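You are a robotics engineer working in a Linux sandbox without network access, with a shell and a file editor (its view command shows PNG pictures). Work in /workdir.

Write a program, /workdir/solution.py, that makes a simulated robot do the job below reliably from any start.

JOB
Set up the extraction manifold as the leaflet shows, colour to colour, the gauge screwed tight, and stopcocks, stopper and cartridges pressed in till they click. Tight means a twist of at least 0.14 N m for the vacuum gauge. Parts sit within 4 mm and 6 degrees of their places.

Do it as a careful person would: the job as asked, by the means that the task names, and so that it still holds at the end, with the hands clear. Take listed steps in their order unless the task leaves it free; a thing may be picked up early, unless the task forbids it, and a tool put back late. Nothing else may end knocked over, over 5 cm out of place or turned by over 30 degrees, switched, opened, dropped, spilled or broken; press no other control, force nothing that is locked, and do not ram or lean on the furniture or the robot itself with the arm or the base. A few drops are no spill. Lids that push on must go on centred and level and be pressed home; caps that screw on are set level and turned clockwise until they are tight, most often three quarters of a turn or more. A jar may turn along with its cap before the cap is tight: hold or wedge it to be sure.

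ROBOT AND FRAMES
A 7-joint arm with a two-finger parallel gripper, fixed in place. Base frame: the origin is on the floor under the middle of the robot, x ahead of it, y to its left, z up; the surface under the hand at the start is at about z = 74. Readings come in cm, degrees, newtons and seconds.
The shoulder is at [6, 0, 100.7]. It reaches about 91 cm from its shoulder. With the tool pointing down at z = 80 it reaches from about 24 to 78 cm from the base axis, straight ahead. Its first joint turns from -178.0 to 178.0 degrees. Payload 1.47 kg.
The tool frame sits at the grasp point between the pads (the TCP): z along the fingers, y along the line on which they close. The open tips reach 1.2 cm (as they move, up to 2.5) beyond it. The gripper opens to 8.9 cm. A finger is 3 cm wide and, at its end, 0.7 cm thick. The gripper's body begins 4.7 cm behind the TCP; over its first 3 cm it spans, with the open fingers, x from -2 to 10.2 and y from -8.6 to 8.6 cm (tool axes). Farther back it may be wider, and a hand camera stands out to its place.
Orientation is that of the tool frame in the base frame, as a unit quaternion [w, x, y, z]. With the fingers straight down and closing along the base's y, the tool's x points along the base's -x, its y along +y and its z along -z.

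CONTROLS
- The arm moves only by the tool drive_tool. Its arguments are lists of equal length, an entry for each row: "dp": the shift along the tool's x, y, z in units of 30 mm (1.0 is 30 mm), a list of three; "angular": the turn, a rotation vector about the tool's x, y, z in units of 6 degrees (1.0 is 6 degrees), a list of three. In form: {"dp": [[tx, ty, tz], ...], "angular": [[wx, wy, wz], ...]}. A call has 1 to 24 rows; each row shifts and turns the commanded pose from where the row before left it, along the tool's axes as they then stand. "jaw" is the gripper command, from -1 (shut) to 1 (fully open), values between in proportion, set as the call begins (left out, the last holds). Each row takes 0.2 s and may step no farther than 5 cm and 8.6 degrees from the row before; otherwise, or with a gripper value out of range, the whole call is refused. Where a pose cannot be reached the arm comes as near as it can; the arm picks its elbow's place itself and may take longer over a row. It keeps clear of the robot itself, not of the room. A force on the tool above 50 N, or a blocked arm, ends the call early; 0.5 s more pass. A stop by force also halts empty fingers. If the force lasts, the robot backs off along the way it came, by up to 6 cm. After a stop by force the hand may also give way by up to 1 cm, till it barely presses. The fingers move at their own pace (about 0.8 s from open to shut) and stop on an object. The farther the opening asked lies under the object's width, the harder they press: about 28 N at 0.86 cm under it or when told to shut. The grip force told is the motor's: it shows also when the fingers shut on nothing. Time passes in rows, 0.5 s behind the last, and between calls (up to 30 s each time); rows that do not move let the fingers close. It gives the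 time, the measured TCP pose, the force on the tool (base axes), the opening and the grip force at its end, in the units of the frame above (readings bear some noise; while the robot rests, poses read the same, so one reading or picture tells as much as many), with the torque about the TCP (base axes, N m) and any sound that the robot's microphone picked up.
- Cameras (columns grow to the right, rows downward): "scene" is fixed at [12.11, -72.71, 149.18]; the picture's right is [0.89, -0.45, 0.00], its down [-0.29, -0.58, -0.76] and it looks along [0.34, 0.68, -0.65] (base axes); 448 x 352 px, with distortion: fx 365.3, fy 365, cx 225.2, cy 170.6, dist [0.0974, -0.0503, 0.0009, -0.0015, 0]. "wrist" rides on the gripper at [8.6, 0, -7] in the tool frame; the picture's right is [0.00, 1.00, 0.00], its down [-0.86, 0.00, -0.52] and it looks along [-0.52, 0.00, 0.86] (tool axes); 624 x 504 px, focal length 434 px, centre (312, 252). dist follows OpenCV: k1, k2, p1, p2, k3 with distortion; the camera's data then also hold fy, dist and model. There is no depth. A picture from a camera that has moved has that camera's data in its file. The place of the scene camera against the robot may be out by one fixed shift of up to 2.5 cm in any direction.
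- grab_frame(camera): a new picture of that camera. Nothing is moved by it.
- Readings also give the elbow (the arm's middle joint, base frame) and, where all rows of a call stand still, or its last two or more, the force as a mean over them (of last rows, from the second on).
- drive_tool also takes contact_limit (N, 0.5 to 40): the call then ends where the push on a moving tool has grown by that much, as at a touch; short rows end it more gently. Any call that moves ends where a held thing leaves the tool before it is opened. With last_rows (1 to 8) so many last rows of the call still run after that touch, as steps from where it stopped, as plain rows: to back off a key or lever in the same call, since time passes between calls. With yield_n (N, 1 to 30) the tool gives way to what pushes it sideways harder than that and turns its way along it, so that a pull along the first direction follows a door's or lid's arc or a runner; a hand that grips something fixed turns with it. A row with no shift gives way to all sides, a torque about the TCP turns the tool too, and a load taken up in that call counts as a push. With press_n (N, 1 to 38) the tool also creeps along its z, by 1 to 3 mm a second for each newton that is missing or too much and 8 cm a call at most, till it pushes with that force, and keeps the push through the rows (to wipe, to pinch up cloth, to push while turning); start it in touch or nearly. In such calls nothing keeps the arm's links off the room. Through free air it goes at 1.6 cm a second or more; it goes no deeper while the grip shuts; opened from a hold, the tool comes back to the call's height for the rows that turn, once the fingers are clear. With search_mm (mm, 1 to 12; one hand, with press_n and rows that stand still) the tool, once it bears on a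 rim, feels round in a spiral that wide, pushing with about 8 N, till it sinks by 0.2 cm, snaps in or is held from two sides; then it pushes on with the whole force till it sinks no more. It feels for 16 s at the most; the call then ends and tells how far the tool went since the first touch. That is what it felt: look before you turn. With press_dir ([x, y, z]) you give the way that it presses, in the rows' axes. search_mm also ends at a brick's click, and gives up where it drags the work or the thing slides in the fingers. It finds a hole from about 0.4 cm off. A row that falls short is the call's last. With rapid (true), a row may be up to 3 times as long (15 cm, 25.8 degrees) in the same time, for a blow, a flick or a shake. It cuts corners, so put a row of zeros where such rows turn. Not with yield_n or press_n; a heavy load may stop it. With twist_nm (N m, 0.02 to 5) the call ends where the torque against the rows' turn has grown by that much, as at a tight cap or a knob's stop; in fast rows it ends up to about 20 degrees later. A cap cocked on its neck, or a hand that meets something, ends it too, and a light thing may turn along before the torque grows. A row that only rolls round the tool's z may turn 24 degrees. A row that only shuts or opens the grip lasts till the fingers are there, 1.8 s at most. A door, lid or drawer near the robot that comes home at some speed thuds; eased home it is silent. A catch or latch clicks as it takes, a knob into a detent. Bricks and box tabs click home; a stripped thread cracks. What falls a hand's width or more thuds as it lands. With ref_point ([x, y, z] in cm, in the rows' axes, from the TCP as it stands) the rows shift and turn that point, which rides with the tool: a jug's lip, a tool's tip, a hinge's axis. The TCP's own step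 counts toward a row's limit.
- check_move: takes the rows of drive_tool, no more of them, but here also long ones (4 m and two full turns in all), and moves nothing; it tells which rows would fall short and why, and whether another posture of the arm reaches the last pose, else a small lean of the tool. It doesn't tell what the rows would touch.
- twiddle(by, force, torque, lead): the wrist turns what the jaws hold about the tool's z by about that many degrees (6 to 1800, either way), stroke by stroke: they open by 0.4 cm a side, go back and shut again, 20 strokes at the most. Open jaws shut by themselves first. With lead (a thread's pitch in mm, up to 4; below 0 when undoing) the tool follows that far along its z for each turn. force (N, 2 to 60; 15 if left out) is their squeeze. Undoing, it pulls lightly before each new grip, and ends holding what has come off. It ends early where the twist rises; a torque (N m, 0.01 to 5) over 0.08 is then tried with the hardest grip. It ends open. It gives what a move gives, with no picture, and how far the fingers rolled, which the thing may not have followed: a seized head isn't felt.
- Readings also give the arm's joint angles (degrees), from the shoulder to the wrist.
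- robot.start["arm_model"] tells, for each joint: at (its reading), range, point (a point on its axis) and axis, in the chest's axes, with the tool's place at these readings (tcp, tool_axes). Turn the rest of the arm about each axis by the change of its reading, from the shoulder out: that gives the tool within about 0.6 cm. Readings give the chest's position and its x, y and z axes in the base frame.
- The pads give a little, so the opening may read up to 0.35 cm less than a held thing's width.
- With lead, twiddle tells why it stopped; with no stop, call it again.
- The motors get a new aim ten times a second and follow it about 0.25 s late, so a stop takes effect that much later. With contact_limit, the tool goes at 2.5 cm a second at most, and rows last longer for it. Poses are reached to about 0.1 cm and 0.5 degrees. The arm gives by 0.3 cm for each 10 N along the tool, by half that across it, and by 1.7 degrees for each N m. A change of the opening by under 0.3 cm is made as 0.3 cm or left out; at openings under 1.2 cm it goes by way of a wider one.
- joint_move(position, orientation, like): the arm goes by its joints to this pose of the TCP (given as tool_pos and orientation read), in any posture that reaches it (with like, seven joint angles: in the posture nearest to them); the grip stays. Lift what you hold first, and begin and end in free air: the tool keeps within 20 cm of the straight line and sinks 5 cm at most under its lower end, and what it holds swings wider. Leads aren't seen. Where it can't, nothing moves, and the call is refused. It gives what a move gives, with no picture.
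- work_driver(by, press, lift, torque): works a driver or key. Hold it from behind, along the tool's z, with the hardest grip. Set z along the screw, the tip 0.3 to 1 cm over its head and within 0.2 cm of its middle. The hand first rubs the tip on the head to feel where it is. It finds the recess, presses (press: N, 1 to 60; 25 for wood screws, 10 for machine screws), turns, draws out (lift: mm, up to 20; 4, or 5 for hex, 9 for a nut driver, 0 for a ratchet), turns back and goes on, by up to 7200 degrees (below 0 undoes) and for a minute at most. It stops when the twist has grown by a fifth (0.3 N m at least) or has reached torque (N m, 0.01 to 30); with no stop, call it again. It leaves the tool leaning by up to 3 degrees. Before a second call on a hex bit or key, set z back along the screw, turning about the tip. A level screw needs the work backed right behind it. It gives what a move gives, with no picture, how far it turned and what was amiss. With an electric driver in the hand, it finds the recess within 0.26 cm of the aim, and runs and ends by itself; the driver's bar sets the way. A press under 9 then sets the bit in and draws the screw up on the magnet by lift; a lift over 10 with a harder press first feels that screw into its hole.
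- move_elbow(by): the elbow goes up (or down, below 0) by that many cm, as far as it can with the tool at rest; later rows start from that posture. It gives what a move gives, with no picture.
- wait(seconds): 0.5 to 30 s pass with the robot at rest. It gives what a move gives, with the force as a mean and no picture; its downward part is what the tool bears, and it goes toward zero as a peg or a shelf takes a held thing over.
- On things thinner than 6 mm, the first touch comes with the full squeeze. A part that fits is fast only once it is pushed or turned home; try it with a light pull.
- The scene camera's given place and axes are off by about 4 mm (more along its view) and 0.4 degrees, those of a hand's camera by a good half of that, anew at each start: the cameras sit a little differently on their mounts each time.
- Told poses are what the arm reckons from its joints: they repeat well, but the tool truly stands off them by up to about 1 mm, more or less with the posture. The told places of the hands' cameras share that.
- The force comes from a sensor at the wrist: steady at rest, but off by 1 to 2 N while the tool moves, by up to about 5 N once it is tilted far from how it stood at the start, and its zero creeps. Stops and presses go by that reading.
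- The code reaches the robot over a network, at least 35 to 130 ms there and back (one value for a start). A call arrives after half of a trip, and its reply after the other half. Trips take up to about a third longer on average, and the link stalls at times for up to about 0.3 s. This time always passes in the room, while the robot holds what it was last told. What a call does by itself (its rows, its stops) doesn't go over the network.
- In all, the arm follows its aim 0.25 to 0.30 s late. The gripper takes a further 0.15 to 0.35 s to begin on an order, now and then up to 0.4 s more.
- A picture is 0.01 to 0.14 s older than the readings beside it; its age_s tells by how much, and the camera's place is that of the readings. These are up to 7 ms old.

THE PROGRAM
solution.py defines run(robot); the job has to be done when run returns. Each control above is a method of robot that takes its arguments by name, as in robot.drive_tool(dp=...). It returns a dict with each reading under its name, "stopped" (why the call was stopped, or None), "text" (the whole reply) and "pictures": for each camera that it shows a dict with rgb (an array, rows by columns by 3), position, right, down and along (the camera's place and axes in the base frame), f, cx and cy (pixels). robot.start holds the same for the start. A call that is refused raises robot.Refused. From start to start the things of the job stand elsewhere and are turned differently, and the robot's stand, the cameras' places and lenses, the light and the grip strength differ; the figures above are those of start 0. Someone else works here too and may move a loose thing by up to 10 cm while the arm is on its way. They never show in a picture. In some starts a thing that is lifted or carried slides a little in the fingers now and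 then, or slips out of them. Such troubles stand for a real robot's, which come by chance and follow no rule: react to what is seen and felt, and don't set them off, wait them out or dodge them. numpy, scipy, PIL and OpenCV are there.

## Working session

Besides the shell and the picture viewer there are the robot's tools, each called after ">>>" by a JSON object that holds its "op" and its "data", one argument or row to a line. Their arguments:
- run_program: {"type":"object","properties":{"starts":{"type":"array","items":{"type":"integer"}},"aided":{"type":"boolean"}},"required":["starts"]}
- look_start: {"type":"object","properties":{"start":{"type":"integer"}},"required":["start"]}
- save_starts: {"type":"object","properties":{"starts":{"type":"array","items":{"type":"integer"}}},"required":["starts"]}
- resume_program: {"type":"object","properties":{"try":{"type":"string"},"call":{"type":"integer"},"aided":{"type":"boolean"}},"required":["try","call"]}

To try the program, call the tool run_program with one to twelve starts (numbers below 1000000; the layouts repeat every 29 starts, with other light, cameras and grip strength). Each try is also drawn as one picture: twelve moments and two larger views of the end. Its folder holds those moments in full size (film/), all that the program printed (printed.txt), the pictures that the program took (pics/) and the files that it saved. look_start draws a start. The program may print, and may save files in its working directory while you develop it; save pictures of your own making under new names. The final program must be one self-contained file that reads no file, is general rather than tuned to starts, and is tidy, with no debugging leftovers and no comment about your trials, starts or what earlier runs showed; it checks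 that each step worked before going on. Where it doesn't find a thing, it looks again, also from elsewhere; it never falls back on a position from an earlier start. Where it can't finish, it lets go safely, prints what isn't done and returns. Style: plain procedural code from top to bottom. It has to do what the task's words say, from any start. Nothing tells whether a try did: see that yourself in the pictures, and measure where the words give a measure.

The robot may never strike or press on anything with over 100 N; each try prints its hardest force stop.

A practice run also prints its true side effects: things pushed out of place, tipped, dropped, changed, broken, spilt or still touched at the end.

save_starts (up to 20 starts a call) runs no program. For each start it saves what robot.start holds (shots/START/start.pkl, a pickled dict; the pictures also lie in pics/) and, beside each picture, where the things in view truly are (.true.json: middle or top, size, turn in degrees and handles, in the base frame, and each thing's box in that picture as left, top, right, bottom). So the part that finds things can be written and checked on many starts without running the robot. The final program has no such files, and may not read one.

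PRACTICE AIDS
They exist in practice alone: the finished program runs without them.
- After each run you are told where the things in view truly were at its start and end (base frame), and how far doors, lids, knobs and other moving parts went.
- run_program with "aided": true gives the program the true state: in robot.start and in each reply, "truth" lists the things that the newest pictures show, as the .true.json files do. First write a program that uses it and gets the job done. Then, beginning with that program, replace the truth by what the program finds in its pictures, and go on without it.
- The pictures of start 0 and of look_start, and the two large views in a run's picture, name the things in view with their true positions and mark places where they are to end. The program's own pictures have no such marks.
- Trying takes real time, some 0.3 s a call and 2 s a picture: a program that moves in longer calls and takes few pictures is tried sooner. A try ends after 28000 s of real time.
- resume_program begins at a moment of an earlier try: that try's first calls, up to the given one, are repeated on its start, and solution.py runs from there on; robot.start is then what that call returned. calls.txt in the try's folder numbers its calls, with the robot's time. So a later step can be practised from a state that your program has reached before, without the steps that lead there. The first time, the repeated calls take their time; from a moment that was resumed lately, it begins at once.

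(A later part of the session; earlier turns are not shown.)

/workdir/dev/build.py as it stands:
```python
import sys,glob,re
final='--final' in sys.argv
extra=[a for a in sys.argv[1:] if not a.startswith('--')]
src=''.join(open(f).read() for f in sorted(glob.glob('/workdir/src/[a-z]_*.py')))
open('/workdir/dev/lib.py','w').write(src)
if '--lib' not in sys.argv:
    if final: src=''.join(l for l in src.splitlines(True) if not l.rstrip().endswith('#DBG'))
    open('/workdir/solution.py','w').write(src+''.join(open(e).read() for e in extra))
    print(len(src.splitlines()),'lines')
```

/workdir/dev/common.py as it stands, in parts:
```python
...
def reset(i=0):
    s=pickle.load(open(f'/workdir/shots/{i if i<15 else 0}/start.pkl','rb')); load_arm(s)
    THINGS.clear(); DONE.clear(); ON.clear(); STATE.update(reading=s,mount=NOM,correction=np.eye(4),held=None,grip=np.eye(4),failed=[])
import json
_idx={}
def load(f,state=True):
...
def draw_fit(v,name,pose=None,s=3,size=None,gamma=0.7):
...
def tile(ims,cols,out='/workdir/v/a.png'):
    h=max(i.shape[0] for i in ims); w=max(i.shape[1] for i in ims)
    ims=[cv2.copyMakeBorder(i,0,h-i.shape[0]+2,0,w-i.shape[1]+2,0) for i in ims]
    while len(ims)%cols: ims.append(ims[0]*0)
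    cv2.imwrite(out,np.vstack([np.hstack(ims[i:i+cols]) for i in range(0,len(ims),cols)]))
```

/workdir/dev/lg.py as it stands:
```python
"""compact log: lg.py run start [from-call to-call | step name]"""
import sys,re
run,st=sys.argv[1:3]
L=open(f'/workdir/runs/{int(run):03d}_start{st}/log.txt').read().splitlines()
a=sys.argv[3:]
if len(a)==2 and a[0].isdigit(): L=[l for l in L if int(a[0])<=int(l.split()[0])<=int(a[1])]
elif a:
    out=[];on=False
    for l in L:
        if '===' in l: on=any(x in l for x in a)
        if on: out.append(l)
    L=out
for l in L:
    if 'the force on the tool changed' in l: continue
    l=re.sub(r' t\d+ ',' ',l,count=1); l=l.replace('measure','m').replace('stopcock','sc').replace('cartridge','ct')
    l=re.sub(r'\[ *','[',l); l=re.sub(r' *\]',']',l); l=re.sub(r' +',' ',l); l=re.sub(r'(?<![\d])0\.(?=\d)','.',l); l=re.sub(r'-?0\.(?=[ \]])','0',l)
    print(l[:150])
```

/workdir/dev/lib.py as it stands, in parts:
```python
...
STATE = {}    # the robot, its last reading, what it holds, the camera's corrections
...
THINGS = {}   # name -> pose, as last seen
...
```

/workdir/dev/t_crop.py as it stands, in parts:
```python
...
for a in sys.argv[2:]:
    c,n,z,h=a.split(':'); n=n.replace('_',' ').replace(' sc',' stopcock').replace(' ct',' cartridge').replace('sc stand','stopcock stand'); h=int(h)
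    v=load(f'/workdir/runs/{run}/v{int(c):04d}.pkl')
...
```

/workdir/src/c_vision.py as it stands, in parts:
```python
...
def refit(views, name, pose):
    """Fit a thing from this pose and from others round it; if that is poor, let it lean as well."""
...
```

>>> {"op": "run_program", "data": {
  "starts": [0,1,2,3,4,5,6,7,8,9,10,12]
}}

```text
start 0: the program ran to its end; ended at 1260 s after 810 calls; force stops 0; side effects: spe blank on the floor; picture: runs/017_start0/film.png
truly, at the start (base frame, cm): collection rack middle [51.0, 44.6, 79.6], turned -91.0 degrees; manifold lid middle [71.1, 50.6, 77.3], turned -31.0 degrees; red collection tube middle [39.2, 45.8, 79.5], turned -95.0 degrees; yellow collection tube middle [40.1, 55.9, 79.5], turned -95.0 degrees; green collection tube middle [38.9, 42.4, 79.5], turned -95.0 degrees; blue collection tube middle [39.8, 52.5, 79.5], turned -95.0 degrees; purple collection tube middle [39.5, 49.2, 79.5], turned -95.0 degrees; red stopcock middle [82.5, -18.0, 74.7], turned 9.0 degrees; red extraction cartridge middle [39.9, -37.4, 74.9], turned 130.0 degrees; yellow stopcock middle [36.8, -9.0, 74.5], turned -139.0 degrees; yellow extraction cartridge middle [71.7, 12.3, 74.9], turned -1.0 degrees; green stopcock middle [42.4, -6.8, 74.5], turned -6.0 degrees; green extraction cartridge middle [42.2, 7.0, 74.9], turned -167.0 degrees; blue stopcock middle [65.6, -2.2, 74.5], turned -133.0 degrees; blue extraction cartridge middle [47.9, 15.3, 74.9], turned 104.0 degrees; purple stopcock middle [73.5, -2.4, 74.5], turned -120.0 degrees
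truly, at the end (base frame, cm): collection rack middle [57.2, 17.6, 80.4], turned -90.0 degrees; manifold lid middle [57.0, 17.5, 87.3], turned -90.0 degrees; red stopcock middle [82.5, -18.0, 74.7], turned 9.0 degrees; red extraction cartridge middle [39.9, -37.4, 74.9], turned 130.0 degrees; yellow stopcock middle [36.8, -9.0, 74.5], turned -139.0 degrees; yellow extraction cartridge middle [71.7, 12.3, 74.9], turned -1.0 degrees; green stopcock middle [42.4, -6.8, 74.5], turned -6.0 degrees; green extraction cartridge middle [42.2, 7.0, 74.9], turned -167.0 degrees; blue stopcock middle [65.6, -2.2, 74.5], turned -133.0 degrees; blue extraction cartridge middle [47.9, 15.3, 74.9], turned 104.0 degrees; purple stopcock middle [73.5, -2.4, 74.5], turned -120.0 degrees; purple extraction cartridge middle [51.0, -0.5, 74.9], turned 107.0 degrees; vacuum gauge middle [57.0, 0.2, 83.3], turned 76.0 degrees; vacuum tank middle [57.0, 14.2, 80.4], turned -90.0 degrees; gauge stand middle [40.5, -15.0, 74.9], turned -90.0 degrees; stopcock stand middle [51.0, -18.5, 74.8], turned -90.0 degrees
At the red tube: the red tube was not where it had been.
At the green tube: the green tube was not where it had been.
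At the blue tube: the blue tube was not where it had been.
At the stopper: the stopper slipped out of the fingers.
At the stopper: there is no way to take the stopper.
At the stopper: there is no way to take the stopper.
At the stopper: the stopper is not to be found.
At the stopper: there is no way to take the stopper.
At the stopper: there is no way to take the stopper.
At the stopper: there is no way to take the stopper.
Stopped: the stopper could not be put in its place.
Not done: stopper, red stopcock, yellow stopcock, green stopcock, blue stopcock, purple stopcock, red cartridge, yellow cartridge, green cartridge, blue cartridge, purple cartridge

start 1: the program ran to its end; ended at 1061 s after 763 calls; force stops 0; side effects: none; picture: runs/017_start1/film.png
truly, at the start (base frame, cm): collection rack middle [40.6, 31.4, 79.6], turned -93.0 degrees; manifold lid middle [55.9, 32.6, 77.3], turned -107.0 degrees; red collection tube middle [31.7, 27.2, 79.5], turned -88.0 degrees; yellow collection tube middle [31.4, 37.4, 79.5], turned -88.0 degrees; green collection tube middle [31.8, 23.8, 79.5], turned -88.0 degrees; blue collection tube middle [31.5, 34.0, 79.5], turned -88.0 degrees; purple collection tube middle [31.6, 30.6, 79.5], turned -88.0 degrees; red stopcock middle [59.2, 4.2, 74.7], turned -143.0 degrees; red extraction cartridge middle [62.4, -24.3, 74.9], turned 90.0 degrees; yellow stopcock middle [39.6, -3.9, 74.5], turned 2.0 degrees; yellow extraction cartridge middle [71.9, -30.3, 74.9], turned -123.0 degrees; green stopcock middle [33.1, -45.7, 74.5], turned 45.0 degrees; green extraction cartridge middle [23.0, -37.9, 74.8], turned -73.0 degrees; blue stopcock middle [55.5, -8.0, 74.5], turned 15.0 degrees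; blue extraction cartridge middle [60.5, -15.9, 74.9], turned -34.0 degrees; purple stopcock middle [26.9, -6.0, 74.5], turned 79.0 degrees
truly, at the end (base frame, cm): collection rack middle [46.9, 2.6, 80.4], turned -91.0 degrees; manifold lid middle [55.9, 32.6, 77.3], turned -107.0 degrees; red collection tube middle [47.0, 11.2, 80.3], turned -91.0 degrees; yellow collection tube middle [47.0, 8.2, 80.3], turned -91.0 degrees; green collection tube middle [47.0, 5.2, 80.3], turned -46.0 degrees; blue collection tube middle [31.5, 34.0, 79.5], turned -88.0 degrees; purple collection tube middle [31.6, 30.6, 79.5], turned -88.0 degrees; red stopcock middle [59.2, 4.2, 74.7], turned -143.0 degrees; red extraction cartridge middle [62.4, -24.3, 74.9], turned 90.0 degrees; yellow stopcock middle [39.6, -3.9, 74.5], turned 2.0 degrees; yellow extraction cartridge middle [71.9, -30.3, 74.9], turned -123.0 degrees; green stopcock middle [33.1, -45.7, 74.5], turned 45.0 degrees; green extraction cartridge middle [23.0, -37.9, 74.8], turned -73.0 degrees; blue stopcock middle [55.5, -8.0, 74.5], turned 15.0 degrees; blue extraction cartridge middle [60.5, -15.9, 74.9], turned -34.0 degrees; purple stopcock middle [26.9, -6.0, 74.5], turned 79.0 degrees
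At the blue tube: the blue tube is not to be found.
At the blue tube: the blue tube is not to be found.
At the blue tube: the blue tube is not to be found.
At the blue tube: the blue tube is not to be found.
At the blue tube: there is no place from which to see the blue tube.
At the blue tube: there is no place from which to see the blue tube.
At the blue tube: there is no place from which to see the blue tube.
Stopped: the blue tube could not be put in its place.
Not done: blue tube, purple tube, lid, stopper, red stopcock, yellow stopcock, green stopcock, blue stopcock, purple stopcock, red cartridge, yellow cartridge, green cartridge, blue cartridge, purple cartridge

start 2: the program ran to its end; ended at 1099 s after 717 calls; force stops 0; side effects: none; picture: runs/017_start2/film.png
truly, at the start (base frame, cm): collection rack middle [2.6, 72.6, 79.6], turned -22.0 degrees; manifold lid middle [25.5, 72.2, 77.3], turned -44.0 degrees; red collection tube middle [-2.8, 59.8, 79.5], turned -45.0 degrees; yellow collection tube middle [-9.9, 67.1, 79.5], turned -45.0 degrees; green collection tube middle [-0.4, 57.4, 79.5], turned -45.0 degrees; blue collection tube middle [-7.6, 64.6, 79.5], turned -45.0 degrees; purple collection tube middle [-5.2, 62.2, 79.5], turned -45.0 degrees; red stopcock middle [19.4, 40.0, 74.7], turned -124.0 degrees; red extraction cartridge middle [38.5, 59.5, 74.9], turned 52.0 degrees; yellow stopcock middle [46.1, 52.2, 74.5], turned 97.0 degrees; yellow extraction cartridge middle [43.4, 12.3, 74.9], turned -11.0 degrees; green stopcock middle [36.8, 29.4, 74.5], turned 43.0 degrees; green extraction cartridge middle [67.1, 26.7, 74.9], turned 121.0 degrees; blue stopcock middle [54.7, 16.1, 74.7], turned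 -83.0 degrees; blue extraction cartridge middle [62.1, 40.5, 74.9], turned -2.0 degrees; purple stopcock middle [14.5, 53.8, 74.5], turned 85.0 degrees
truly, at the end (base frame, cm): collection rack middle [24.5, 56.2, 80.4], turned -45.0 degrees; manifold lid middle [25.5, 72.2, 77.3], turned -44.0 degrees; red collection tube middle [18.6, 62.4, 80.3], turned -47.0 degrees; yellow collection tube middle [20.7, 60.2, 80.3], turned 162.0 degrees; green collection tube middle [22.8, 58.1, 80.3], turned -2.0 degrees; blue collection tube middle [26.3, 54.5, 80.3], turned 148.0 degrees; purple collection tube middle [-5.2, 62.2, 79.5], turned -45.0 degrees; red stopcock middle [19.4, 40.0, 74.7], turned -124.0 degrees; red extraction cartridge middle [38.5, 59.5, 74.9], turned 52.0 degrees; yellow stopcock middle [46.1, 52.2, 74.5], turned 97.0 degrees; yellow extraction cartridge middle [43.4, 12.3, 74.9], turned -11.0 degrees; green stopcock middle [36.8, 29.4, 74.5], turned 43.0 degrees; green extraction cartridge middle [67.1, 26.7, 74.9], turned 121.0 degrees; blue stopcock middle [54.7, 16.1, 74.7], turned -83.0 degrees; blue extraction cartridge middle [62.1, 40.5, 74.9], turned -2.0 degrees; purple stopcock middle [14.5, 53.8, 74.5], turned 85.0 degrees
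At the purple tube: the purple tube is not to be found.
At the purple tube: the purple tube is not to be found.
At the purple tube: the purple tube is not to be found.
At the purple tube: the purple tube is not to be found.
At the purple tube: there is no place from which to see the purple tube.
At the purple tube: there is no place from which to see the purple tube.
At the purple tube: there is no place from which to see the purple tube.
Stopped: the purple tube could not be put in its place.
While standing clear: there is no room for the hand.
Not done: purple tube, lid, stopper, red stopcock, yellow stopcock, green stopcock, blue stopcock, purple stopcock, red cartridge, yellow cartridge, green cartridge, blue cartridge, purple cartridge

start 3: the program ran to its end; ended at 936 s after 677 calls; force stops 0; side effects: none; picture: runs/017_start3/film.png
truly, at the start (base frame, cm): collection rack middle [45.0, 39.4, 79.6], turned -92.0 degrees; manifold lid middle [60.3, 39.6, 77.3], turned -86.0 degrees; red collection tube middle [36.0, 32.9, 79.5], turned -85.0 degrees; yellow collection tube middle [35.2, 43.1, 79.5], turned -85.0 degrees; green collection tube middle [36.3, 29.5, 79.5], turned -85.0 degrees; blue collection tube middle [35.5, 39.7, 79.5], turned -85.0 degrees; purple collection tube middle [35.8, 36.3, 79.5], turned -85.0 degrees; red stopcock middle [64.9, 2.2, 74.7], turned 158.0 degrees; red extraction cartridge middle [70.1, -19.9, 74.9], turned -39.0 degrees; yellow stopcock middle [46.4, -13.7, 74.5], turned 76.0 degrees; yellow extraction cartridge middle [32.7, -40.5, 74.9], turned -47.0 degrees; green stopcock middle [41.7, -23.9, 74.5], turned -16.0 degrees; green extraction cartridge middle [37.4, -16.6,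 74.9], turned -128.0 degrees; blue stopcock middle [35.7, 5.8, 74.5], turned -160.0 degrees; blue extraction cartridge middle [62.6, -5.7, 74.9], turned 11.0 degrees; purple stopcock middle [61.4, -14.0, 74.5], turned -13.0 degrees
truly, at the end (base frame, cm): collection rack middle [52.1, 7.6, 80.4], turned -90.0 degrees; manifold lid middle [60.3, 39.6, 77.3], turned -86.0 degrees; red collection tube middle [52.1, 16.2, 80.3], turned -90.0 degrees; yellow collection tube middle [52.1, 13.1, 80.3], turned -91.0 degrees; green collection tube middle [52.1, 10.2, 80.3], turned -46.0 degrees; blue collection tube middle [35.5, 39.7, 79.5], turned -85.0 degrees; purple collection tube middle [35.8, 36.3, 79.5], turned -85.0 degrees; red stopcock middle [64.9, 2.2, 74.7], turned 158.0 degrees; red extraction cartridge middle [70.1, -19.9, 74.9], turned -39.0 degrees; yellow stopcock middle [46.4, -13.7, 74.5], turned 76.0 degrees; yellow extraction cartridge middle [32.7, -40.5, 74.9], turned -47.0 degrees; green stopcock middle [41.7, -23.9, 74.5], turned -16.0 degrees; green extraction cartridge middle [37.4, -16.6, 74.9], turned -128.0 degrees; blue stopcock middle [35.7, 5.8, 74.5], turned -160.0 degrees; blue extraction cartridge middle [62.6, -5.7, 74.9], turned 11.0 degrees; purple stopcock middle [61.4, -14.0, 74.5], turned -13.0 degrees
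At the blue tube: the blue tube is not to be found.
At the blue tube: the blue tube is not to be found.
At the blue tube: the blue tube is not to be found.
At the blue tube: the blue tube is not to be found.
At the blue tube: there is no place from which to see the blue tube.
At the blue tube: there is no place from which to see the blue tube.
At the blue tube: there is no place from which to see the blue tube.
Stopped: the blue tube could not be put in its place.
Not done: blue tube, purple tube, lid, stopper, red stopcock, yellow stopcock, green stopcock, blue stopcock, purple stopcock, red cartridge, yellow cartridge, green cartridge, blue cartridge, purple cartridge

start 4: the program ran to its end; ended at 1776 s after 1076 calls; force stops 0; side effects: spe cart red is still touched; picture: runs/017_start4/film.png
truly, at the start (base frame, cm): collection rack middle [48.6, 59.0, 79.6], turned -101.0 degrees; manifold lid middle [69.5, 47.3, 77.3], turned -22.0 degrees; red collection tube middle [33.1, 39.5, 79.5], turned -83.0 degrees; yellow collection tube middle [31.9, 49.7, 79.5], turned -83.0 degrees; green collection tube middle [33.5, 36.1, 79.5], turned -83.0 degrees; blue collection tube middle [32.3, 46.3, 79.5], turned -83.0 degrees; purple collection tube middle [32.7, 42.9, 79.5], turned -83.0 degrees; red stopcock middle [41.2, -33.0, 74.7], turned 159.0 degrees; red extraction cartridge middle [68.9, -13.4, 74.9], turned -89.0 degrees; yellow stopcock middle [74.5, -20.2, 74.5], turned 150.0 degrees; yellow extraction cartridge middle [52.1, -11.0, 75.5], turned 54.0 degrees; green stopcock middle [68.0, 15.3, 74.5], turned 10.0 degrees; green extraction cartridge middle [36.1, -9.2, 74.9], turned 37.0 degrees; blue stopcock middle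 [47.0, -40.7, 74.5], turned 168.0 degrees; blue extraction cartridge middle [34.1, -30.8, 74.9], turned -20.0 degrees; purple extraction cartridge middle [62.6, -8.7, 74.9], turned 137.0 degrees
truly, at the end (base frame, cm): collection rack middle [52.1, 12.6, 80.4], turned -90.0 degrees; manifold lid middle [51.9, 12.4, 87.3], turned -90.0 degrees; green collection tube middle [52.1, 15.1, 80.3], turned -45.0 degrees; blue collection tube middle [52.1, 10.2, 80.3], turned -90.0 degrees; purple collection tube middle [52.0, 7.2, 80.3], turned -45.0 degrees; red stopcock middle [51.7, 20.9, 90.1], turned -91.0 degrees; red extraction cartridge middle [43.6, -7.3, 79.4], turned -67.0 degrees; yellow stopcock middle [51.7, 17.9, 90.1], turned -91.0 degrees; yellow extraction cartridge middle [52.0, -10.8, 75.4], turned 91.0 degrees; green stopcock middle [51.7, 14.9, 90.1], turned -90.0 degrees; green extraction cartridge middle [36.1, -9.2, 74.9], turned 37.0 degrees; blue stopcock middle [51.7, 9.9, 90.1], turned -89.0 degrees; blue extraction cartridge middle [34.1, -30.8, 74.9], turned -20.0 degrees; purple stopcock middle [51.7, 6.9, 90.1], turned -90.0 degrees; purple extraction cartridge middle [62.6, -8.7, 74.9], turned 137.0 degrees; blanking stopper middle [51.9, 3.9, 89.6], turned -61.0 degrees
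At the red cartridge: the red cartridge would not go into the red stopcock.
At the red cartridge: the red cartridge would not go into the red stopcock.
At the red cartridge: there is no clear way for the arm.
At the red cartridge: there is no clear way for the arm.
At the red cartridge: there is no clear way for the arm.
At the red cartridge: there is no clear way for the arm.
At the red cartridge: there is no clear way for the arm.
Stopped: the red cartridge could not be put in its place.
While standing clear: there is no clear way for the arm.
Not done: red cartridge, yellow cartridge, green cartridge, blue cartridge, purple cartridge

start 5: the program ran to its end; ended at 956 s after 621 calls; force stops 0; side effects: none; picture: runs/017_start5/film.png
truly, at the start (base frame, cm): collection rack middle [54.6, 55.8, 79.6], turned -89.0 degrees; manifold lid middle [75.0, 52.3, 77.3], turned 169.0 degrees; red collection tube middle [35.2, 35.8, 79.5], turned -80.0 degrees; yellow collection tube middle [33.4, 45.8, 79.5], turned -80.0 degrees; green collection tube middle [35.8, 32.4, 79.5], turned -80.0 degrees; blue collection tube middle [34.0, 42.5, 79.5], turned -80.0 degrees; purple collection tube middle [34.6, 39.1, 79.5], turned -80.0 degrees; red stopcock middle [40.1, 6.3, 74.7], turned -44.0 degrees; red extraction cartridge middle [65.6, -7.7, 74.9], turned 6.0 degrees; yellow stopcock middle [33.3, -21.4, 74.5], turned -33.0 degrees; yellow extraction cartridge middle [44.8, -27.3, 75.4], turned -63.0 degrees; green stopcock middle [67.8, 19.5, 74.5], turned -41.0 degrees; green extraction cartridge middle [65.3, -16.6, 74.9], turned -108.0 degrees; blue stopcock middle [42.2, -0.4, 74.5], turned -109.0 degrees; blue extraction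 cartridge middle [60.7, 3.4, 74.9], turned 10.0 degrees; purple stopcock middle [38.5, -20.0, 74.5], turned -50.0 degrees
truly, at the end (base frame, cm): collection rack middle [52.0, 22.6, 80.4], turned -90.0 degrees; manifold lid middle [75.0, 52.3, 77.3], turned 169.0 degrees; red collection tube middle [52.0, 31.2, 80.3], turned -91.0 degrees; yellow collection tube middle [52.0, 28.2, 80.3], turned -90.0 degrees; green collection tube middle [52.0, 25.1, 80.3], turned -27.0 degrees; blue collection tube middle [34.0, 42.5, 79.5], turned -80.0 degrees; purple collection tube middle [34.6, 39.1, 79.5], turned -80.0 degrees; red stopcock middle [40.1, 6.3, 74.7], turned -44.0 degrees; red extraction cartridge middle [65.6, -7.7, 74.9], turned 6.0 degrees; yellow stopcock middle [33.3, -21.4, 74.5], turned -33.0 degrees; yellow extraction cartridge middle [44.8, -27.3, 75.4], turned -63.0 degrees; green stopcock middle [67.8, 19.5, 74.5], turned -41.0 degrees; green extraction cartridge middle [65.3, -16.6, 74.9], turned -108.0 degrees; blue stopcock middle [42.2, -0.4, 74.5], turned -109.0 degrees; blue extraction cartridge middle [60.7, 3.4, 74.9], turned 10.0 degrees; purple stopcock middle [38.5, -20.0, 74.5], turned -50.0 degrees
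At the blue tube: the fingers did not get a true hold on the blue tube.
At the blue tube: the fingers did not get a true hold on the blue tube.
At the blue tube: the fingers did not get a true hold on the blue tube.
At the blue tube: the fingers did not get a true hold on the blue tube.
At the blue tube: the fingers did not get a true hold on the blue tube.
At the blue tube: the blue tube is not to be found.
At the blue tube: the blue tube is not to be found.
Stopped: the blue tube could not be put in its place.
Not done: blue tube, purple tube, lid, stopper, red stopcock, yellow stopcock, green stopcock, blue stopcock, purple stopcock, red cartridge, yellow cartridge, green cartridge, blue cartridge, purple cartridge

start 6: the program ran to its end; ended at 1323 s after 793 calls; force stops 0; side effects: none; picture: runs/017_start6/film.png
truly, at the start (base frame, cm): collection rack middle [6.1, 67.3, 79.6], turned -31.0 degrees; manifold lid middle [15.9, 81.9, 77.3], turned 126.0 degrees; red collection tube middle [0.5, 55.3, 79.5], turned -49.0 degrees; yellow collection tube middle [-6.2, 63.0, 79.5], turned -49.0 degrees; green collection tube middle [2.7, 52.7, 79.5], turned -49.0 degrees; blue collection tube middle [-4.0, 60.4, 79.5], turned -49.0 degrees; purple collection tube middle [-1.7, 57.9, 79.5], turned -49.0 degrees; red stopcock middle [82.9, 30.9, 74.7], turned -23.0 degrees; red extraction cartridge middle [69.2, 15.3, 74.9], turned 100.0 degrees; yellow stopcock middle [35.2, 28.0, 74.5], turned -24.0 degrees; yellow extraction cartridge middle [60.8, 18.6, 74.9], turned 115.0 degrees; green stopcock middle [21.1, 30.9, 74.5], turned 48.0 degrees; green extraction cartridge middle [52.5, 42.6, 74.9], turned 71.0 degrees; blue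 stopcock middle [43.1, 29.8, 74.7], turned -159.0 degrees; blue extraction cartridge middle [26.2, 38.9, 74.9], turned 73.0 degrees; purple stopcock middle [60.5, 39.3, 74.5], turned 161.0 degrees
truly, at the end (base frame, cm): collection rack middle [31.5, 49.3, 80.4], turned -45.0 degrees; manifold lid middle [31.5, 49.1, 87.3], turned -46.0 degrees; red stopcock middle [82.9, 30.9, 74.7], turned -23.0 degrees; yellow stopcock middle [35.2, 28.0, 74.5], turned -24.0 degrees; yellow extraction cartridge middle [60.8, 18.6, 74.9], turned 115.0 degrees; green stopcock middle [21.1, 30.9, 74.5], turned 48.0 degrees; green extraction cartridge middle [52.5, 42.6, 74.9], turned 71.0 degrees; blue stopcock middle [43.1, 29.8, 74.7], turned -159.0 degrees; blue extraction cartridge middle [26.2, 38.9, 74.9], turned 73.0 degrees; purple stopcock middle [60.5, 39.3, 74.5], turned 161.0 degrees; purple extraction cartridge middle [56.2, -1.6, 74.9], turned 23.0 degrees; blanking stopper middle [39.5, 44.1, 88.6], turned 113.0 degrees; vacuum gauge middle [43.6, 36.8, 83.3], turned -1.0 degrees; vacuum tank middle [33.7, 46.8, 80.4], turned -45.0 degrees; gauge stand middle [42.9, 14.5, 74.9], turned -45.0 degrees; stopcock stand middle [51.6, 19.4, 74.8], turned -45.0 degrees
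At the stopper: the stopper was not where it had been.
At the stopper: there is no way to take the stopper.
At the stopper: the stopper was not where it had been.
At the stopper: there is no way to take the stopper.
At the stopper: there is no way to take the stopper.
At the stopper: there is no way to take the stopper.
At the stopper: there is no way to take the stopper.
Stopped: the stopper could not be put in its place.
Not done: stopper, red stopcock, yellow stopcock, green stopcock, blue stopcock, purple stopcock, red cartridge, yellow cartridge, green cartridge, blue cartridge, purple cartridge

start 7: the program ran to its end; ended at 1405 s after 767 calls; force stops 0; side effects: none; picture: runs/017_start7/film.png
truly, at the start (base frame, cm): collection rack middle [40.6, 21.9, 79.6], turned -86.0 degrees; manifold lid middle [65.9, 49.7, 77.3], turned -76.0 degrees; red collection tube middle [42.8, 44.1, 79.5], turned -64.0 degrees; yellow collection tube middle [38.4, 53.3, 79.5], turned -64.0 degrees; green collection tube middle [44.3, 41.0, 79.5], turned -64.0 degrees; blue collection tube middle [39.8, 50.2, 79.5], turned -64.0 degrees; purple collection tube middle [41.3, 47.1, 79.5], turned -64.0 degrees; red stopcock middle [66.5, 18.6, 74.7], turned -67.0 degrees; red extraction cartridge middle [74.3, -16.9, 74.9], turned 177.0 degrees; yellow stopcock middle [52.0, -20.3, 74.7], turned -131.0 degrees; yellow extraction cartridge middle [39.7, -7.0, 74.9], turned -15.0 degrees; green stopcock middle [72.3, -24.9, 74.5], turned -15.0 degrees; green extraction cartridge middle [64.8, -8.6, 74.9], turned -35.0 degrees; blue stopcock middle [43.8, -39.6, 74.5], turned -74.0 degrees; blue extraction cartridge middle [34.4, -2.4, 74.9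], turned -179.0 degrees; purple stopcock middle [31.2, 6.2, 74.5], turned -105.0 degrees
truly, at the end (base frame, cm): collection rack middle [52.1, 12.6, 80.4], turned -90.0 degrees; manifold lid middle [51.9, 12.4, 87.3], turned -90.0 degrees; red stopcock middle [51.7, 20.9, 90.1], turned -90.0 degrees; red extraction cartridge middle [74.3, -16.9, 74.9], turned 177.0 degrees; yellow stopcock middle [47.6, -21.3, 76.7], turned 148.0 degrees; yellow extraction cartridge middle [39.7, -7.0, 74.9], turned -15.0 degrees; green stopcock middle [72.3, -24.9, 74.5], turned -15.0 degrees; green extraction cartridge middle [64.8, -8.6, 74.9], turned -35.0 degrees; blue stopcock middle [43.8, -39.6, 74.5], turned -74.0 degrees; blue extraction cartridge middle [34.4, -2.4, 74.9], turned -179.0 degrees; purple stopcock middle [31.2, 6.2, 74.5], turned -105.0 degrees; purple extraction cartridge middle [65.7, 1.8, 74.9], turned 68.0 degrees; blanking stopper middle [51.9, 3.9, 89.6], turned 30.0 degrees; vacuum gauge middle [52.0, -4.7, 83.3], turned -103.0 degrees; vacuum tank middle [52.0, 9.2, 80.4], turned -90.0 degrees; leaflet middle [85.5, 10.2, 87.3], turned -88.0 degrees
At the yellow stopcock: there is no room for the hand.
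At the yellow stopcock: the handle of the yellow stopcock is not on the side where it was seen.
At the yellow stopcock: the handle of the yellow stopcock is not on the side where it was seen.
At the yellow stopcock: the handle of the yellow stopcock is not on the side where it was seen.
At the yellow stopcock: the handle of the yellow stopcock is not on the side where it was seen.
At the yellow stopcock: the yellow stopcock slipped out of the fingers.
At the yellow stopcock: the handle of the yellow stopcock is not on the side where it was seen.
Stopped: the yellow stopcock could not be put in its place.
Not done: yellow stopcock, green stopcock, blue stopcock, purple stopcock, red cartridge, yellow cartridge, green cartridge, blue cartridge, purple cartridge

start 8: the program ran to its end; ended at 1793 s after 1024 calls; force stops 0; side effects: none; picture: runs/017_start8/film.png
truly, at the start (base frame, cm): collection rack middle [7.7, 72.0, 79.6], turned -45.0 degrees; manifold lid middle [26.4, 81.0, 77.3], turned 44.0 degrees; red collection tube middle [3.6, 62.6, 79.5], turned -46.0 degrees; yellow collection tube middle [-3.5, 69.9, 79.5], turned -46.0 degrees; green collection tube middle [6.0, 60.1, 79.5], turned -46.0 degrees; blue collection tube middle [-1.1, 67.5, 79.5], turned -46.0 degrees; purple collection tube middle [1.3, 65.0, 79.5], turned -46.0 degrees; red stopcock middle [35.4, 28.1, 74.7], turned 10.0 degrees; red extraction cartridge middle [36.6, 16.7, 74.7], turned -38.0 degrees; yellow stopcock middle [56.0, 46.7, 74.7], turned -38.0 degrees; yellow extraction cartridge middle [80.5, 25.8, 74.9], turned -149.0 degrees; green stopcock middle [68.8, 42.1, 74.5], turned 128.0 degrees; green extraction cartridge middle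 [45.7, 33.3, 74.9], turned 40.0 degrees; blue stopcock middle [49.5, 8.5, 74.7], turned -78.0 degrees; blue extraction cartridge middle [76.4, 48.3, 74.9], turned 152.0 degrees; purple stopcock middle [21.5, 38.8, 74.5], turned -7.0 degrees
truly, at the end (base frame, cm): collection rack middle [35.0, 52.8, 80.4], turned -45.0 degrees; manifold lid middle [35.0, 52.6, 87.3], turned -45.0 degrees; red stopcock middle [28.9, 58.5, 90.1], turned -48.0 degrees; red extraction cartridge middle [39.0, 26.0, 74.9], turned -77.0 degrees; yellow stopcock middle [31.0, 56.3, 90.1], turned -45.0 degrees; yellow extraction cartridge middle [80.5, 25.8, 74.9], turned -149.0 degrees; green stopcock middle [33.1, 54.2, 90.1], turned -45.0 degrees; green extraction cartridge middle [45.7, 33.3, 74.9], turned 40.0 degrees; blue stopcock middle [36.6, 50.6, 90.1], turned -45.0 degrees; blue extraction cartridge middle [76.4, 48.3, 74.9], turned 152.0 degrees; purple stopcock middle [38.8, 48.5, 90.1], turned -46.0 degrees; purple extraction cartridge middle [49.8, 51.6, 74.9], turned 20.0 degrees; blanking stopper middle [41.0, 46.5, 89.6], turned -55.0 degrees; vacuum gauge middle [47.2, 40.5, 83.3], turned -128.0 degrees; gauge stand middle [46.3, 18.0, 74.9], turned -45.0 degrees; stopcock stand middle [56.3, 23.0, 74.8], turned -45.0 degrees
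At the stopper: there is no way to take the stopper.
At the yellow stopcock: the yellow stopcock was not where it had been.
At the green stopcock: there is no room for the hand.
At the purple stopcock: the purple stopcock was not where it had been.
At the red cartridge: there is no room for the hand.
At the red cartridge: there is no clear way for the arm.
At the red cartridge: there is no clear way for the arm.
At the red cartridge: there is no clear way for the arm.
At the red cartridge: there is no clear way for the arm.
At the red cartridge: there is no clear way for the arm.
At the red cartridge: there is no clear way for the arm.
Stopped: the red cartridge could not be put in its place.
While standing clear: there is no clear way for the arm.
Not done: red cartridge, yellow cartridge, green cartridge, blue cartridge, purple cartridge

start 9: the program ran to its end; ended at 742 s after 402 calls; force stops 0; side effects: none; picture: runs/017_start9/film.png
truly, at the start (base frame, cm): collection rack middle [47.1, 37.6, 79.6], turned -93.0 degrees; manifold lid middle [61.7, 39.9, 77.3], turned -89.0 degrees; red collection tube middle [35.4, 30.5, 79.5], turned -90.0 degrees; yellow collection tube middle [35.3, 40.7, 79.5], turned -90.0 degrees; green collection tube middle [35.4, 27.1, 79.5], turned -90.0 degrees; blue collection tube middle [35.4, 37.3, 79.5], turned -90.0 degrees; purple collection tube middle [35.4, 33.9, 79.5], turned -90.0 degrees; red stopcock middle [30.4, 4.0, 74.7], turned 82.0 degrees; red extraction cartridge middle [51.4, -20.9, 74.9], turned 177.0 degrees; yellow stopcock middle [52.4, -47.6, 74.5], turned 59.0 degrees; yellow extraction cartridge middle [67.6, -20.3, 74.9], turned -94.0 degrees; green stopcock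 middle [63.2, -7.5, 74.5], turned -115.0 degrees; green extraction cartridge middle [71.4, -41.3, 74.9], turned 117.0 degrees; blue stopcock middle [41.5, -42.5, 74.7], turned -110.0 degrees; blue extraction cartridge middle [50.9, -27.6, 74.9], turned -18.0 degrees; purple stopcock middle [75.6, -32.2, 74.5], turned 121.0 degrees
truly, at the end (base frame, cm): collection rack middle [52.1, 7.7, 80.4], turned -90.0 degrees; manifold lid middle [51.9, 7.4, 87.3], turned -90.0 degrees; red stopcock middle [30.4, 4.0, 74.7], turned 82.0 degrees; red extraction cartridge middle [49.8, -20.8, 74.9], turned 170.0 degrees; yellow extraction cartridge middle [67.6, -20.3, 74.9], turned -94.0 degrees; green stopcock middle [63.2, -7.5, 74.5], turned -115.0 degrees; blue stopcock middle [41.5, -42.5, 74.7], turned -110.0 degrees; blue extraction cartridge middle [50.9, -27.6, 74.9], turned -18.0 degrees; purple extraction cartridge middle [37.1, 0.7, 74.9], turned 101.0 degrees; blanking stopper middle [53.0, -24.1, 74.6], turned -11.0 degrees; vacuum gauge middle [51.9, -9.7, 83.3], turned -36.0 degrees; vacuum tank middle [52.0, 4.3, 80.4], turned -90.0 degrees; collection tube stand middle [35.4, 33.9, 76.0], turned -90.0 degrees; leaflet middle [85.3, -2.8, 87.3], turned -80.0 degrees
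At the stopper: the stopper slipped out of the fingers.
The red cartridge has been moved.
At the stopper: there is no way to take the stopper.
At the stopper: there is no way to take the stopper.
At the stopper: there is no way to take the stopper.
At the stopper: there is no way to take the stopper.
At the stopper: there is no way to take the stopper.
At the stopper: there is no way to take the stopper.
Stopped: the stopper could not be put in its place.
Not done: stopper, red stopcock, yellow stopcock, green stopcock, blue stopcock, purple stopcock, red cartridge, yellow cartridge, green cartridge, blue cartridge, purple cartridge

start 10: the program ran to its end; ended at 864 s after 454 calls; force stops 0; side effects: none; picture: runs/017_start10/film.png
truly, at the start (base frame, cm): collection rack middle [49.4, 45.8, 79.6], turned -78.0 degrees; manifold lid middle [65.8, 48.8, 77.3], turned 75.0 degrees; red collection tube middle [35.2, 37.0, 79.5], turned -92.0 degrees; yellow collection tube middle [35.6, 47.2, 79.5], turned -92.0 degrees; green collection tube middle [35.1, 33.6, 79.5], turned -92.0 degrees; blue collection tube middle [35.5, 43.8, 79.5], turned -92.0 degrees; purple collection tube middle [35.3, 40.4, 79.5], turned -92.0 degrees; red stopcock middle [40.6, -37.8, 74.7], turned -27.0 degrees; red extraction cartridge middle [38.5, 1.2, 74.9], turned 100.0 degrees; yellow stopcock middle [40.5, -8.6, 74.5], turned 117.0 degrees; yellow extraction cartridge middle [58.0, -39.1, 74.9], turned -46.0 degrees; green stopcock middle [41.1, 9.5, 74.5], turned 98.0 degrees; green extraction cartridge middle [68.5, 13.9, 74.9], turned 57.0 degrees; blue stopcock middle [48.8, -41.2, 74.5], turned -27.0 degrees; blue extraction cartridge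 middle [34.0, -11.0, 74.9], turned -70.0 degrees; purple stopcock middle [51.6, -13.4, 74.5], turned -98.0 degrees
truly, at the end (base frame, cm): collection rack middle [52.0, 12.6, 80.4], turned -90.0 degrees; manifold lid middle [65.8, 48.8, 77.3], turned 75.0 degrees; red collection tube middle [52.0, 21.2, 80.3], turned -90.0 degrees; yellow collection tube middle [52.0, 18.2, 80.3], turned -91.0 degrees; green collection tube middle [52.0, 15.2, 80.3], turned -45.0 degrees; blue collection tube middle [35.5, 43.8, 79.5], turned -92.0 degrees; purple collection tube middle [35.3, 40.4, 79.5], turned -92.0 degrees; red stopcock middle [40.6, -37.8, 74.7], turned -27.0 degrees; red extraction cartridge middle [38.5, 1.2, 74.9], turned 100.0 degrees; yellow stopcock middle [40.5, -8.6, 74.5], turned 117.0 degrees; yellow extraction cartridge middle [58.0, -39.1, 74.9], turned -46.0 degrees; green stopcock middle [41.1, 9.5, 74.5], turned 98.0 degrees; green extraction cartridge middle [68.5, 13.9, 74.9], turned 57.0 degrees; blue stopcock middle [48.8, -41.2, 74.5], turned -27.0 degrees; blue extraction cartridge middle [34.0, -11.0, 74.9], turned -70.0 degrees; purple stopcock middle [51.6, -13.4, 74.5], turned -98.0 degrees
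At the blue tube: the fingers did not get a true hold on the blue tube.
At the blue tube: the fingers did not get a true hold on the blue tube.
At the blue tube: the fingers did not get a true hold on the blue tube.
At the blue tube: the fingers did not get a true hold on the blue tube.
At the blue tube: the fingers did not get a true hold on the blue tube.
At the blue tube: the fingers did not get a true hold on the blue tube.
At the blue tube: the fingers did not get a true hold on the blue tube.
Stopped: the blue tube could not be put in its place.
Not done: blue tube, purple tube, lid, stopper, red stopcock, yellow stopcock, green stopcock, blue stopcock, purple stopcock, red cartridge, yellow cartridge, green cartridge, blue cartridge, purple cartridge

start 12: the program ran to its end; ended at 590 s after 341 calls; force stops 0; side effects: none; picture: runs/017_start12/film.png
truly, at the start (base frame, cm): collection rack middle [9.1, 62.6, 79.6], turned -47.0 degrees; manifold lid middle [21.6, 77.8, 77.3], turned 58.0 degrees; red collection tube middle [6.0, 47.4, 79.5], turned -48.0 degrees; yellow collection tube middle [-0.8, 55.0, 79.5], turned -48.0 degrees; green collection tube middle [8.3, 44.9, 79.5], turned -48.0 degrees; blue collection tube middle [1.5, 52.5, 79.5], turned -48.0 degrees; purple collection tube middle [3.8, 49.9, 79.5], turned -48.0 degrees; red stopcock middle [42.7, 22.7, 74.5], turned -51.0 degrees; red extraction cartridge middle [35.0, 30.7, 74.9], turned -88.0 degrees; yellow stopcock middle [39.6, 14.8, 74.5], turned -125.0 degrees; yellow extraction cartridge middle [68.9, 3.4, 74.9], turned -69.0 degrees; green extraction cartridge middle [77.0, 39.9, 74.9], turned -88.0 degrees; blue stopcock middle [56.3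, -2.8, 74.5], turned 25.0 degrees; blue extraction cartridge middle [27.7, 23.7, 74.9], turned -43.0 degrees; purple stopcock middle [65.3, 36.3, 74.5], turned 124.0 degrees; purple extraction cartridge middle [56.9, 38.5, 74.9], turned -74.0 degrees
truly, at the end (base frame, cm): collection rack middle [34.9, 45.7, 80.4], turned -45.0 degrees; manifold lid middle [21.6, 77.8, 77.3], turned 58.0 degrees; red collection tube middle [28.8, 51.7, 80.3], turned -44.0 degrees; yellow collection tube middle [31.1, 49.6, 80.3], turned -45.0 degrees; green collection tube middle [33.1, 47.5, 80.3], turned 1.0 degrees; blue collection tube middle [1.5, 52.5, 79.5], turned -48.0 degrees; purple collection tube middle [3.8, 49.9, 79.5], turned -48.0 degrees; red stopcock middle [42.7, 22.7, 74.5], turned -51.0 degrees; red extraction cartridge middle [35.0, 30.7, 74.9], turned -88.0 degrees; yellow stopcock middle [39.6, 14.8, 74.5], turned -125.0 degrees; yellow extraction cartridge middle [68.9, 3.4, 74.9], turned -69.0 degrees; green stopcock middle [40.8, 51.5, 74.5], turned -47.0 degrees; green extraction cartridge middle [77.0, 39.9, 74.9], turned -88.0 degrees; blue stopcock middle [56.3, -2.8, 74.5], turned 25.0 degrees; blue extraction cartridge middle [27.7, 23.7, 74.9], turned -43.0 degrees; purple stopcock middle [65.3, 36.3, 74.5], turned 124.0 degrees
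At the rack: the rack slipped out of the fingers.
At the blue tube: there is no place from which to see the blue tube.
At the blue tube: there is no place from which to see the blue tube.
At the blue tube: there is no place from which to see the blue tube.
At the blue tube: there is no place from which to see the blue tube.
At the blue tube: there is no place from which to see the blue tube.
At the blue tube: there is no place from which to see the blue tube.
At the blue tube: there is no place from which to see the blue tube.
Stopped: the blue tube could not be put in its place.
Not done: blue tube, purple tube, lid, stopper, red stopcock, yellow stopcock, green stopcock, blue stopcock, purple stopcock, red cartridge, yellow cartridge, green cartridge, blue cartridge, purple cartridge
```

```bash
cd /workdir; python dev/lg.py 17 1 "green tube" "blue tube" | head -30; echo; python dev/lg.py 17 10 "blue tube" | head -14; echo; python dev/lg.py 17 12 "blue tube" | head -8; echo;  python dev/lg.py 17 0 "red tube" | head -20
```

```text
263 === green tube
270 m green tube .82 d[.03 .15 -.01] r[.1 0 0] at [31.82 24.09 84.45]
270 m tube stand 1.00 d[.02 .04 -.04] r[0 0 .3] at [31.59 30.77 73.96]
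270 plan green tube -> rack cost 3.5 ease 1 hold .0 w1.6 pitch 0 head -45 seat [-2.5 0 10.5] -135
275 m green tube .79 d[-.16 -.3 0] r[0 0 0] at [31.69 23.83 84.46]
280 gap 1.61 for 1.6
292 m green tube .45 d[.03 .01 -.02] r[0 -.4 0] at [46.95 5.19 92.49]
292 m rack .76 d[.04 .02 -.06] r[-.1 0 0] at [46.91 2.69 74.79]
297 hop (0, 0) h-.07 off [.03 -.04]
301 m green tube .61 d[.01 .02 -.01] r[0 0 0] at [46.95 5.22 85.28]
301 seated green tube [.01 -.02 0] [0 -.1 0]
301 === blue tube
308 m blue tube .42 d[-.05 .12 0] r[0 0 0] at [31.44 34.29 84.46]
308 m blue tube .41 d[.15 -.27 -.01] r[0 0 0] at [31.44 34.29 84.45]
308 m blue tube .42 d[-.05 .12 0] r[0 0 0] at [31.44 34.29 84.46]
308 m tube stand 1.00 d[-.04 0 0] r[0 0 0] at [31.56 30.77 74.]
311 m tube stand 1.00 d[.17 .16 -.03] r[0 0 .2] at [31.52 30.69 73.97]
311 m tube stand 1.00 d[-.04 -.08 -.03] r[0 0 -.2] at [31.52 30.69 73.97]
314 m blue tube .41 d[.04 .19 0] r[.1 0 0] at [31.47 34.29 84.47]
314 m blue tube .41 d[.21 -.22 -.01] r[.1 0 0] at [31.47 34.29 84.46]
314 m blue tube .41 d[.04 .19 0] r[.1 0 0] at [31.47 34.29 84.47]
314 m tube stand 1.00 d[.06 .09 -.02] r[0 0 .1] at [31.58 30.79 73.98]
314 searching blue tube None
317 searching blue tube 11
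353 m blue tube .26 d[.43 -1.27 0] r[-1.8 .2 14.3] at [54.27 28.64 78.8]
353 m lid .99 d[.32 .1 .01] r[-.1 0 -.3] at [55.83 32.67 74.01]
356 m blue tube .34 d[.05 .67 0] r[-.2 0 4.2] at [55.43 32.12 78.81]
356 m lid .90 d[.04 .01 -.02] r[0 0 0] at [55.87 32.68 73.98]
359 m blue tube .26 d[.22 -.06 0] r[-.1 0 -.8] at [45.52 -.84 81.79]
359 m blue tube .32 d[.05 1.14 0] r[1. .1 -16.5] at [48.81 1.4 81.79]

243 === blue tube
250 m blue tube .40 d[.01 .1 0] r[0 0 0] at [35.46 43.88 84.45]
250 m blue tube .36 d[.09 -.42 -.01] r[0 0 0] at [35.46 43.89 84.44]
250 m blue tube .40 d[.01 .1 0] r[0 0 0] at [35.46 43.88 84.45]
250 m tube stand 1.00 d[.01 .01 -.03] r[0 0 0] at [35.34 40.39 73.97]
253 m tube stand 1.00 d[.18 .1 -.03] r[0 0 .3] at [35.35 40.35 73.97]
253 m tube stand 1.00 d[.01 -.03 -.03] r[0 0 0] at [35.35 40.35 73.97]
256 m blue tube .37 d[-.03 .13 0] r[0 0 0] at [35.45 43.89 84.47]
256 m blue tube .38 d[.09 -.37 -.01] r[0 0 0] at [35.45 43.89 84.46]
256 m blue tube .37 d[-.03 .13 0] r[0 0 0] at [35.45 43.89 84.47]
256 m tube stand 1.00 d[-.02 .06 -.03] r[0 0 0] at [35.33 40.41 73.97]
256 searching blue tube None
259 searching blue tube 11
295 m blue tube .34 d[.32 -1.19 0] r[-1.4 .2 14.4] at [66.5 49.35 78.8]

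256 === blue tube
263 m blue tube .40 d[-.06 .05 -.01] r[0 0 0] at [1.31 52.49 84.37]
263 m blue tube .40 d[.09 0 -.01] r[0 0 0] at [1.31 52.5 84.36]
263 m blue tube .40 d[-.06 .05 -.01] r[0 0 0] at [1.31 52.49 84.37]
263 m tube stand 1.00 d[.01 -.03 -.11] r[0 0 0] at [3.66 49.87 73.89]
266 m tube stand 1.00 d[.18 .05 -.12] r[0 0 0] at [3.68 49.88 73.88]
266 m tube stand 1.00 d[.01 0 -.12] r[0 0 -.1] at [3.68 49.88 73.88]
269 m blue tube .42 d[-.09 .1 0] r[0 0 0] at [1.32 52.51 84.37]

134 === red tube
139 m tube stand .94 d[.1 .1 -.06] r[0 0 .3] at [39.49 49.18 73.94]
139 m tube stand .94 d[.01 -.05 -.06] r[0 0 0] at [39.49 49.18 73.94]
142 tubes ('green', 'red', 'purple', 'blue', 'yellow') [1.0, 1.0, 1.0, 1.0, 1.0]
145 m red tube .92 d[-.14 .01 0] r[.1 0 0] at [39.04 45.8 84.44]
145 leaning .45
145 m tube stand .90 d[-.3 -.54 .8] r[-1.8 -4.1 -.2] at [39.18 48.64 74.8]
145 plan red tube -> rack cost 5.5 ease 1 hold 1.5 w1.6 pitch 0 head 15 seat [-8.5 0 10.5] -15
153 m red tube .18 d[.27 .13 0] r[0 0 0] at [38.23 45.73 85.3]
160 m red tube .15 d[-.12 .22 0] r[0 0 0] at [37.84 45.81 85.31]
160 m red tube .86 d[.52 .92 .02] r[0 0 0] at [39.19 45.97 84.02]
160 m red tube .15 d[-.12 .22 0] r[0 0 0] at [37.84 45.81 85.31]
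160 m tube stand .70 d[-.38 .17 0] r[0 0 .1] at [38.8 48.81 74.]
161 TROUBLE red tube: the red tube was not where it had been
165 m red tube .82 d[-.29 .15 .01] r[0 0 0] at [39.18 45.99 84.01]
165 m tube stand .67 d[.19 .03 0] r[0 0 0] at [38.99 48.84 74.]
165 plan red tube -> rack cost 4.4 ease 1 hold 1.0 w1.6 pitch 0 head 15 seat [-8.5 0 10.5] 165
173 m red tube .04 d[-.2 0 0] r[0 0 0] at [39.18 46.03 84.]
181 m red tube .89 d[-.2 -.04 .01] r[0 0 0] at [39.18 45.98 84.01]
181 m tube stand .69 d[0 .02 0] r[0 0 0] at [38.99 48.86 74.]Exception ignored on flushing sys.stdout:
BrokenPipeError: [Errno 32] Broken pipe
```

```bash
cd /workdir/dev; cat > t_show.py <<'EOF'
"""t_show.py size run:start:call:name ...  refit and draw"""
from common import *
ims=[]; size=int(sys.argv[1])
for a in sys.argv[2:]:
    run,st,call,n=a.split(':'); n=n.replace('_sc',' stopcock').replace('_ct',' cartridge').replace('_',' ').replace('sc stand','stopcock stand')
    reset(int(st)); v=load(f'/workdir/runs/{int(run):03d}_start{st}/v{int(call):04d}.pkl'); STATE['log']=[]
    p,s=refit([v],n,THINGS[n]); print(a,re.sub(' +',' ',' | '.join(x.split(' ',2)[2] for x in STATE['log'])))
    ims.append(draw_fit(v,n,p,4,size,.6))
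tile(ims,max(1,1000//size))
EOF
sed -i 's/^import json$/import json,re/' common.py
python t_show.py 240 17:1:308:blue_tube 17:10:250:blue_tube 17:12:263:blue_tube 17:1:270:green_tube 17:0:145:tube_stand 17:0:160:tube_stand; python lg.py 17 2 "purple tube" | head -5;
```

```text
17:1:308:blue_tube measure blue tube 0.42 d[-0.05 0.12 -0. ] r[ 0. 0. -0.] at [31.44 34.29 84.46]
17:10:250:blue_tube measure blue tube 0.40 d[ 0.01 0.1 -0. ] r[ 0. -0. -0.] at [35.46 43.88 84.45]
17:12:263:blue_tube measure blue tube 0.40 d[-0.06 0.05 -0.01] r[0. 0. 0.] at [ 1.31 52.49 84.37]
17:1:270:green_tube measure green tube 0.82 d[ 0.03 0.15 -0.01] r[ 0.1 -0. 0. ] at [31.82 24.09 84.45]
17:0:145:tube_stand leaning 0.45 | measure tube stand 0.90 d[-0.3 -0.54 0.8 ] r[-1.8 -4.1 -0.2] at [39.18 48.64 74.8 ]
17:0:160:tube_stand measure tube stand 0.68 d[-0.38 0.17 -0. ] r[-0. -0. 0.1] at [38.8 48.81 74. ]
282 === purple tube
289 m purple tube .21 d[-.02 .01 0] r[0 0 0] at [-5.26 62.23 84.47]
289 m purple tube .28 d[.11 .25 0] r[0 0 0] at [-5.31 62.24 84.47]
289 m purple tube .21 d[-.02 .01 0] r[0 0 0] at [-5.26 62.23 84.47]
289 m tube stand 1.00 d[-.03 -.05 -.08] r[-.1 .1 .1] at [-5.26 62.17 73.92]
```

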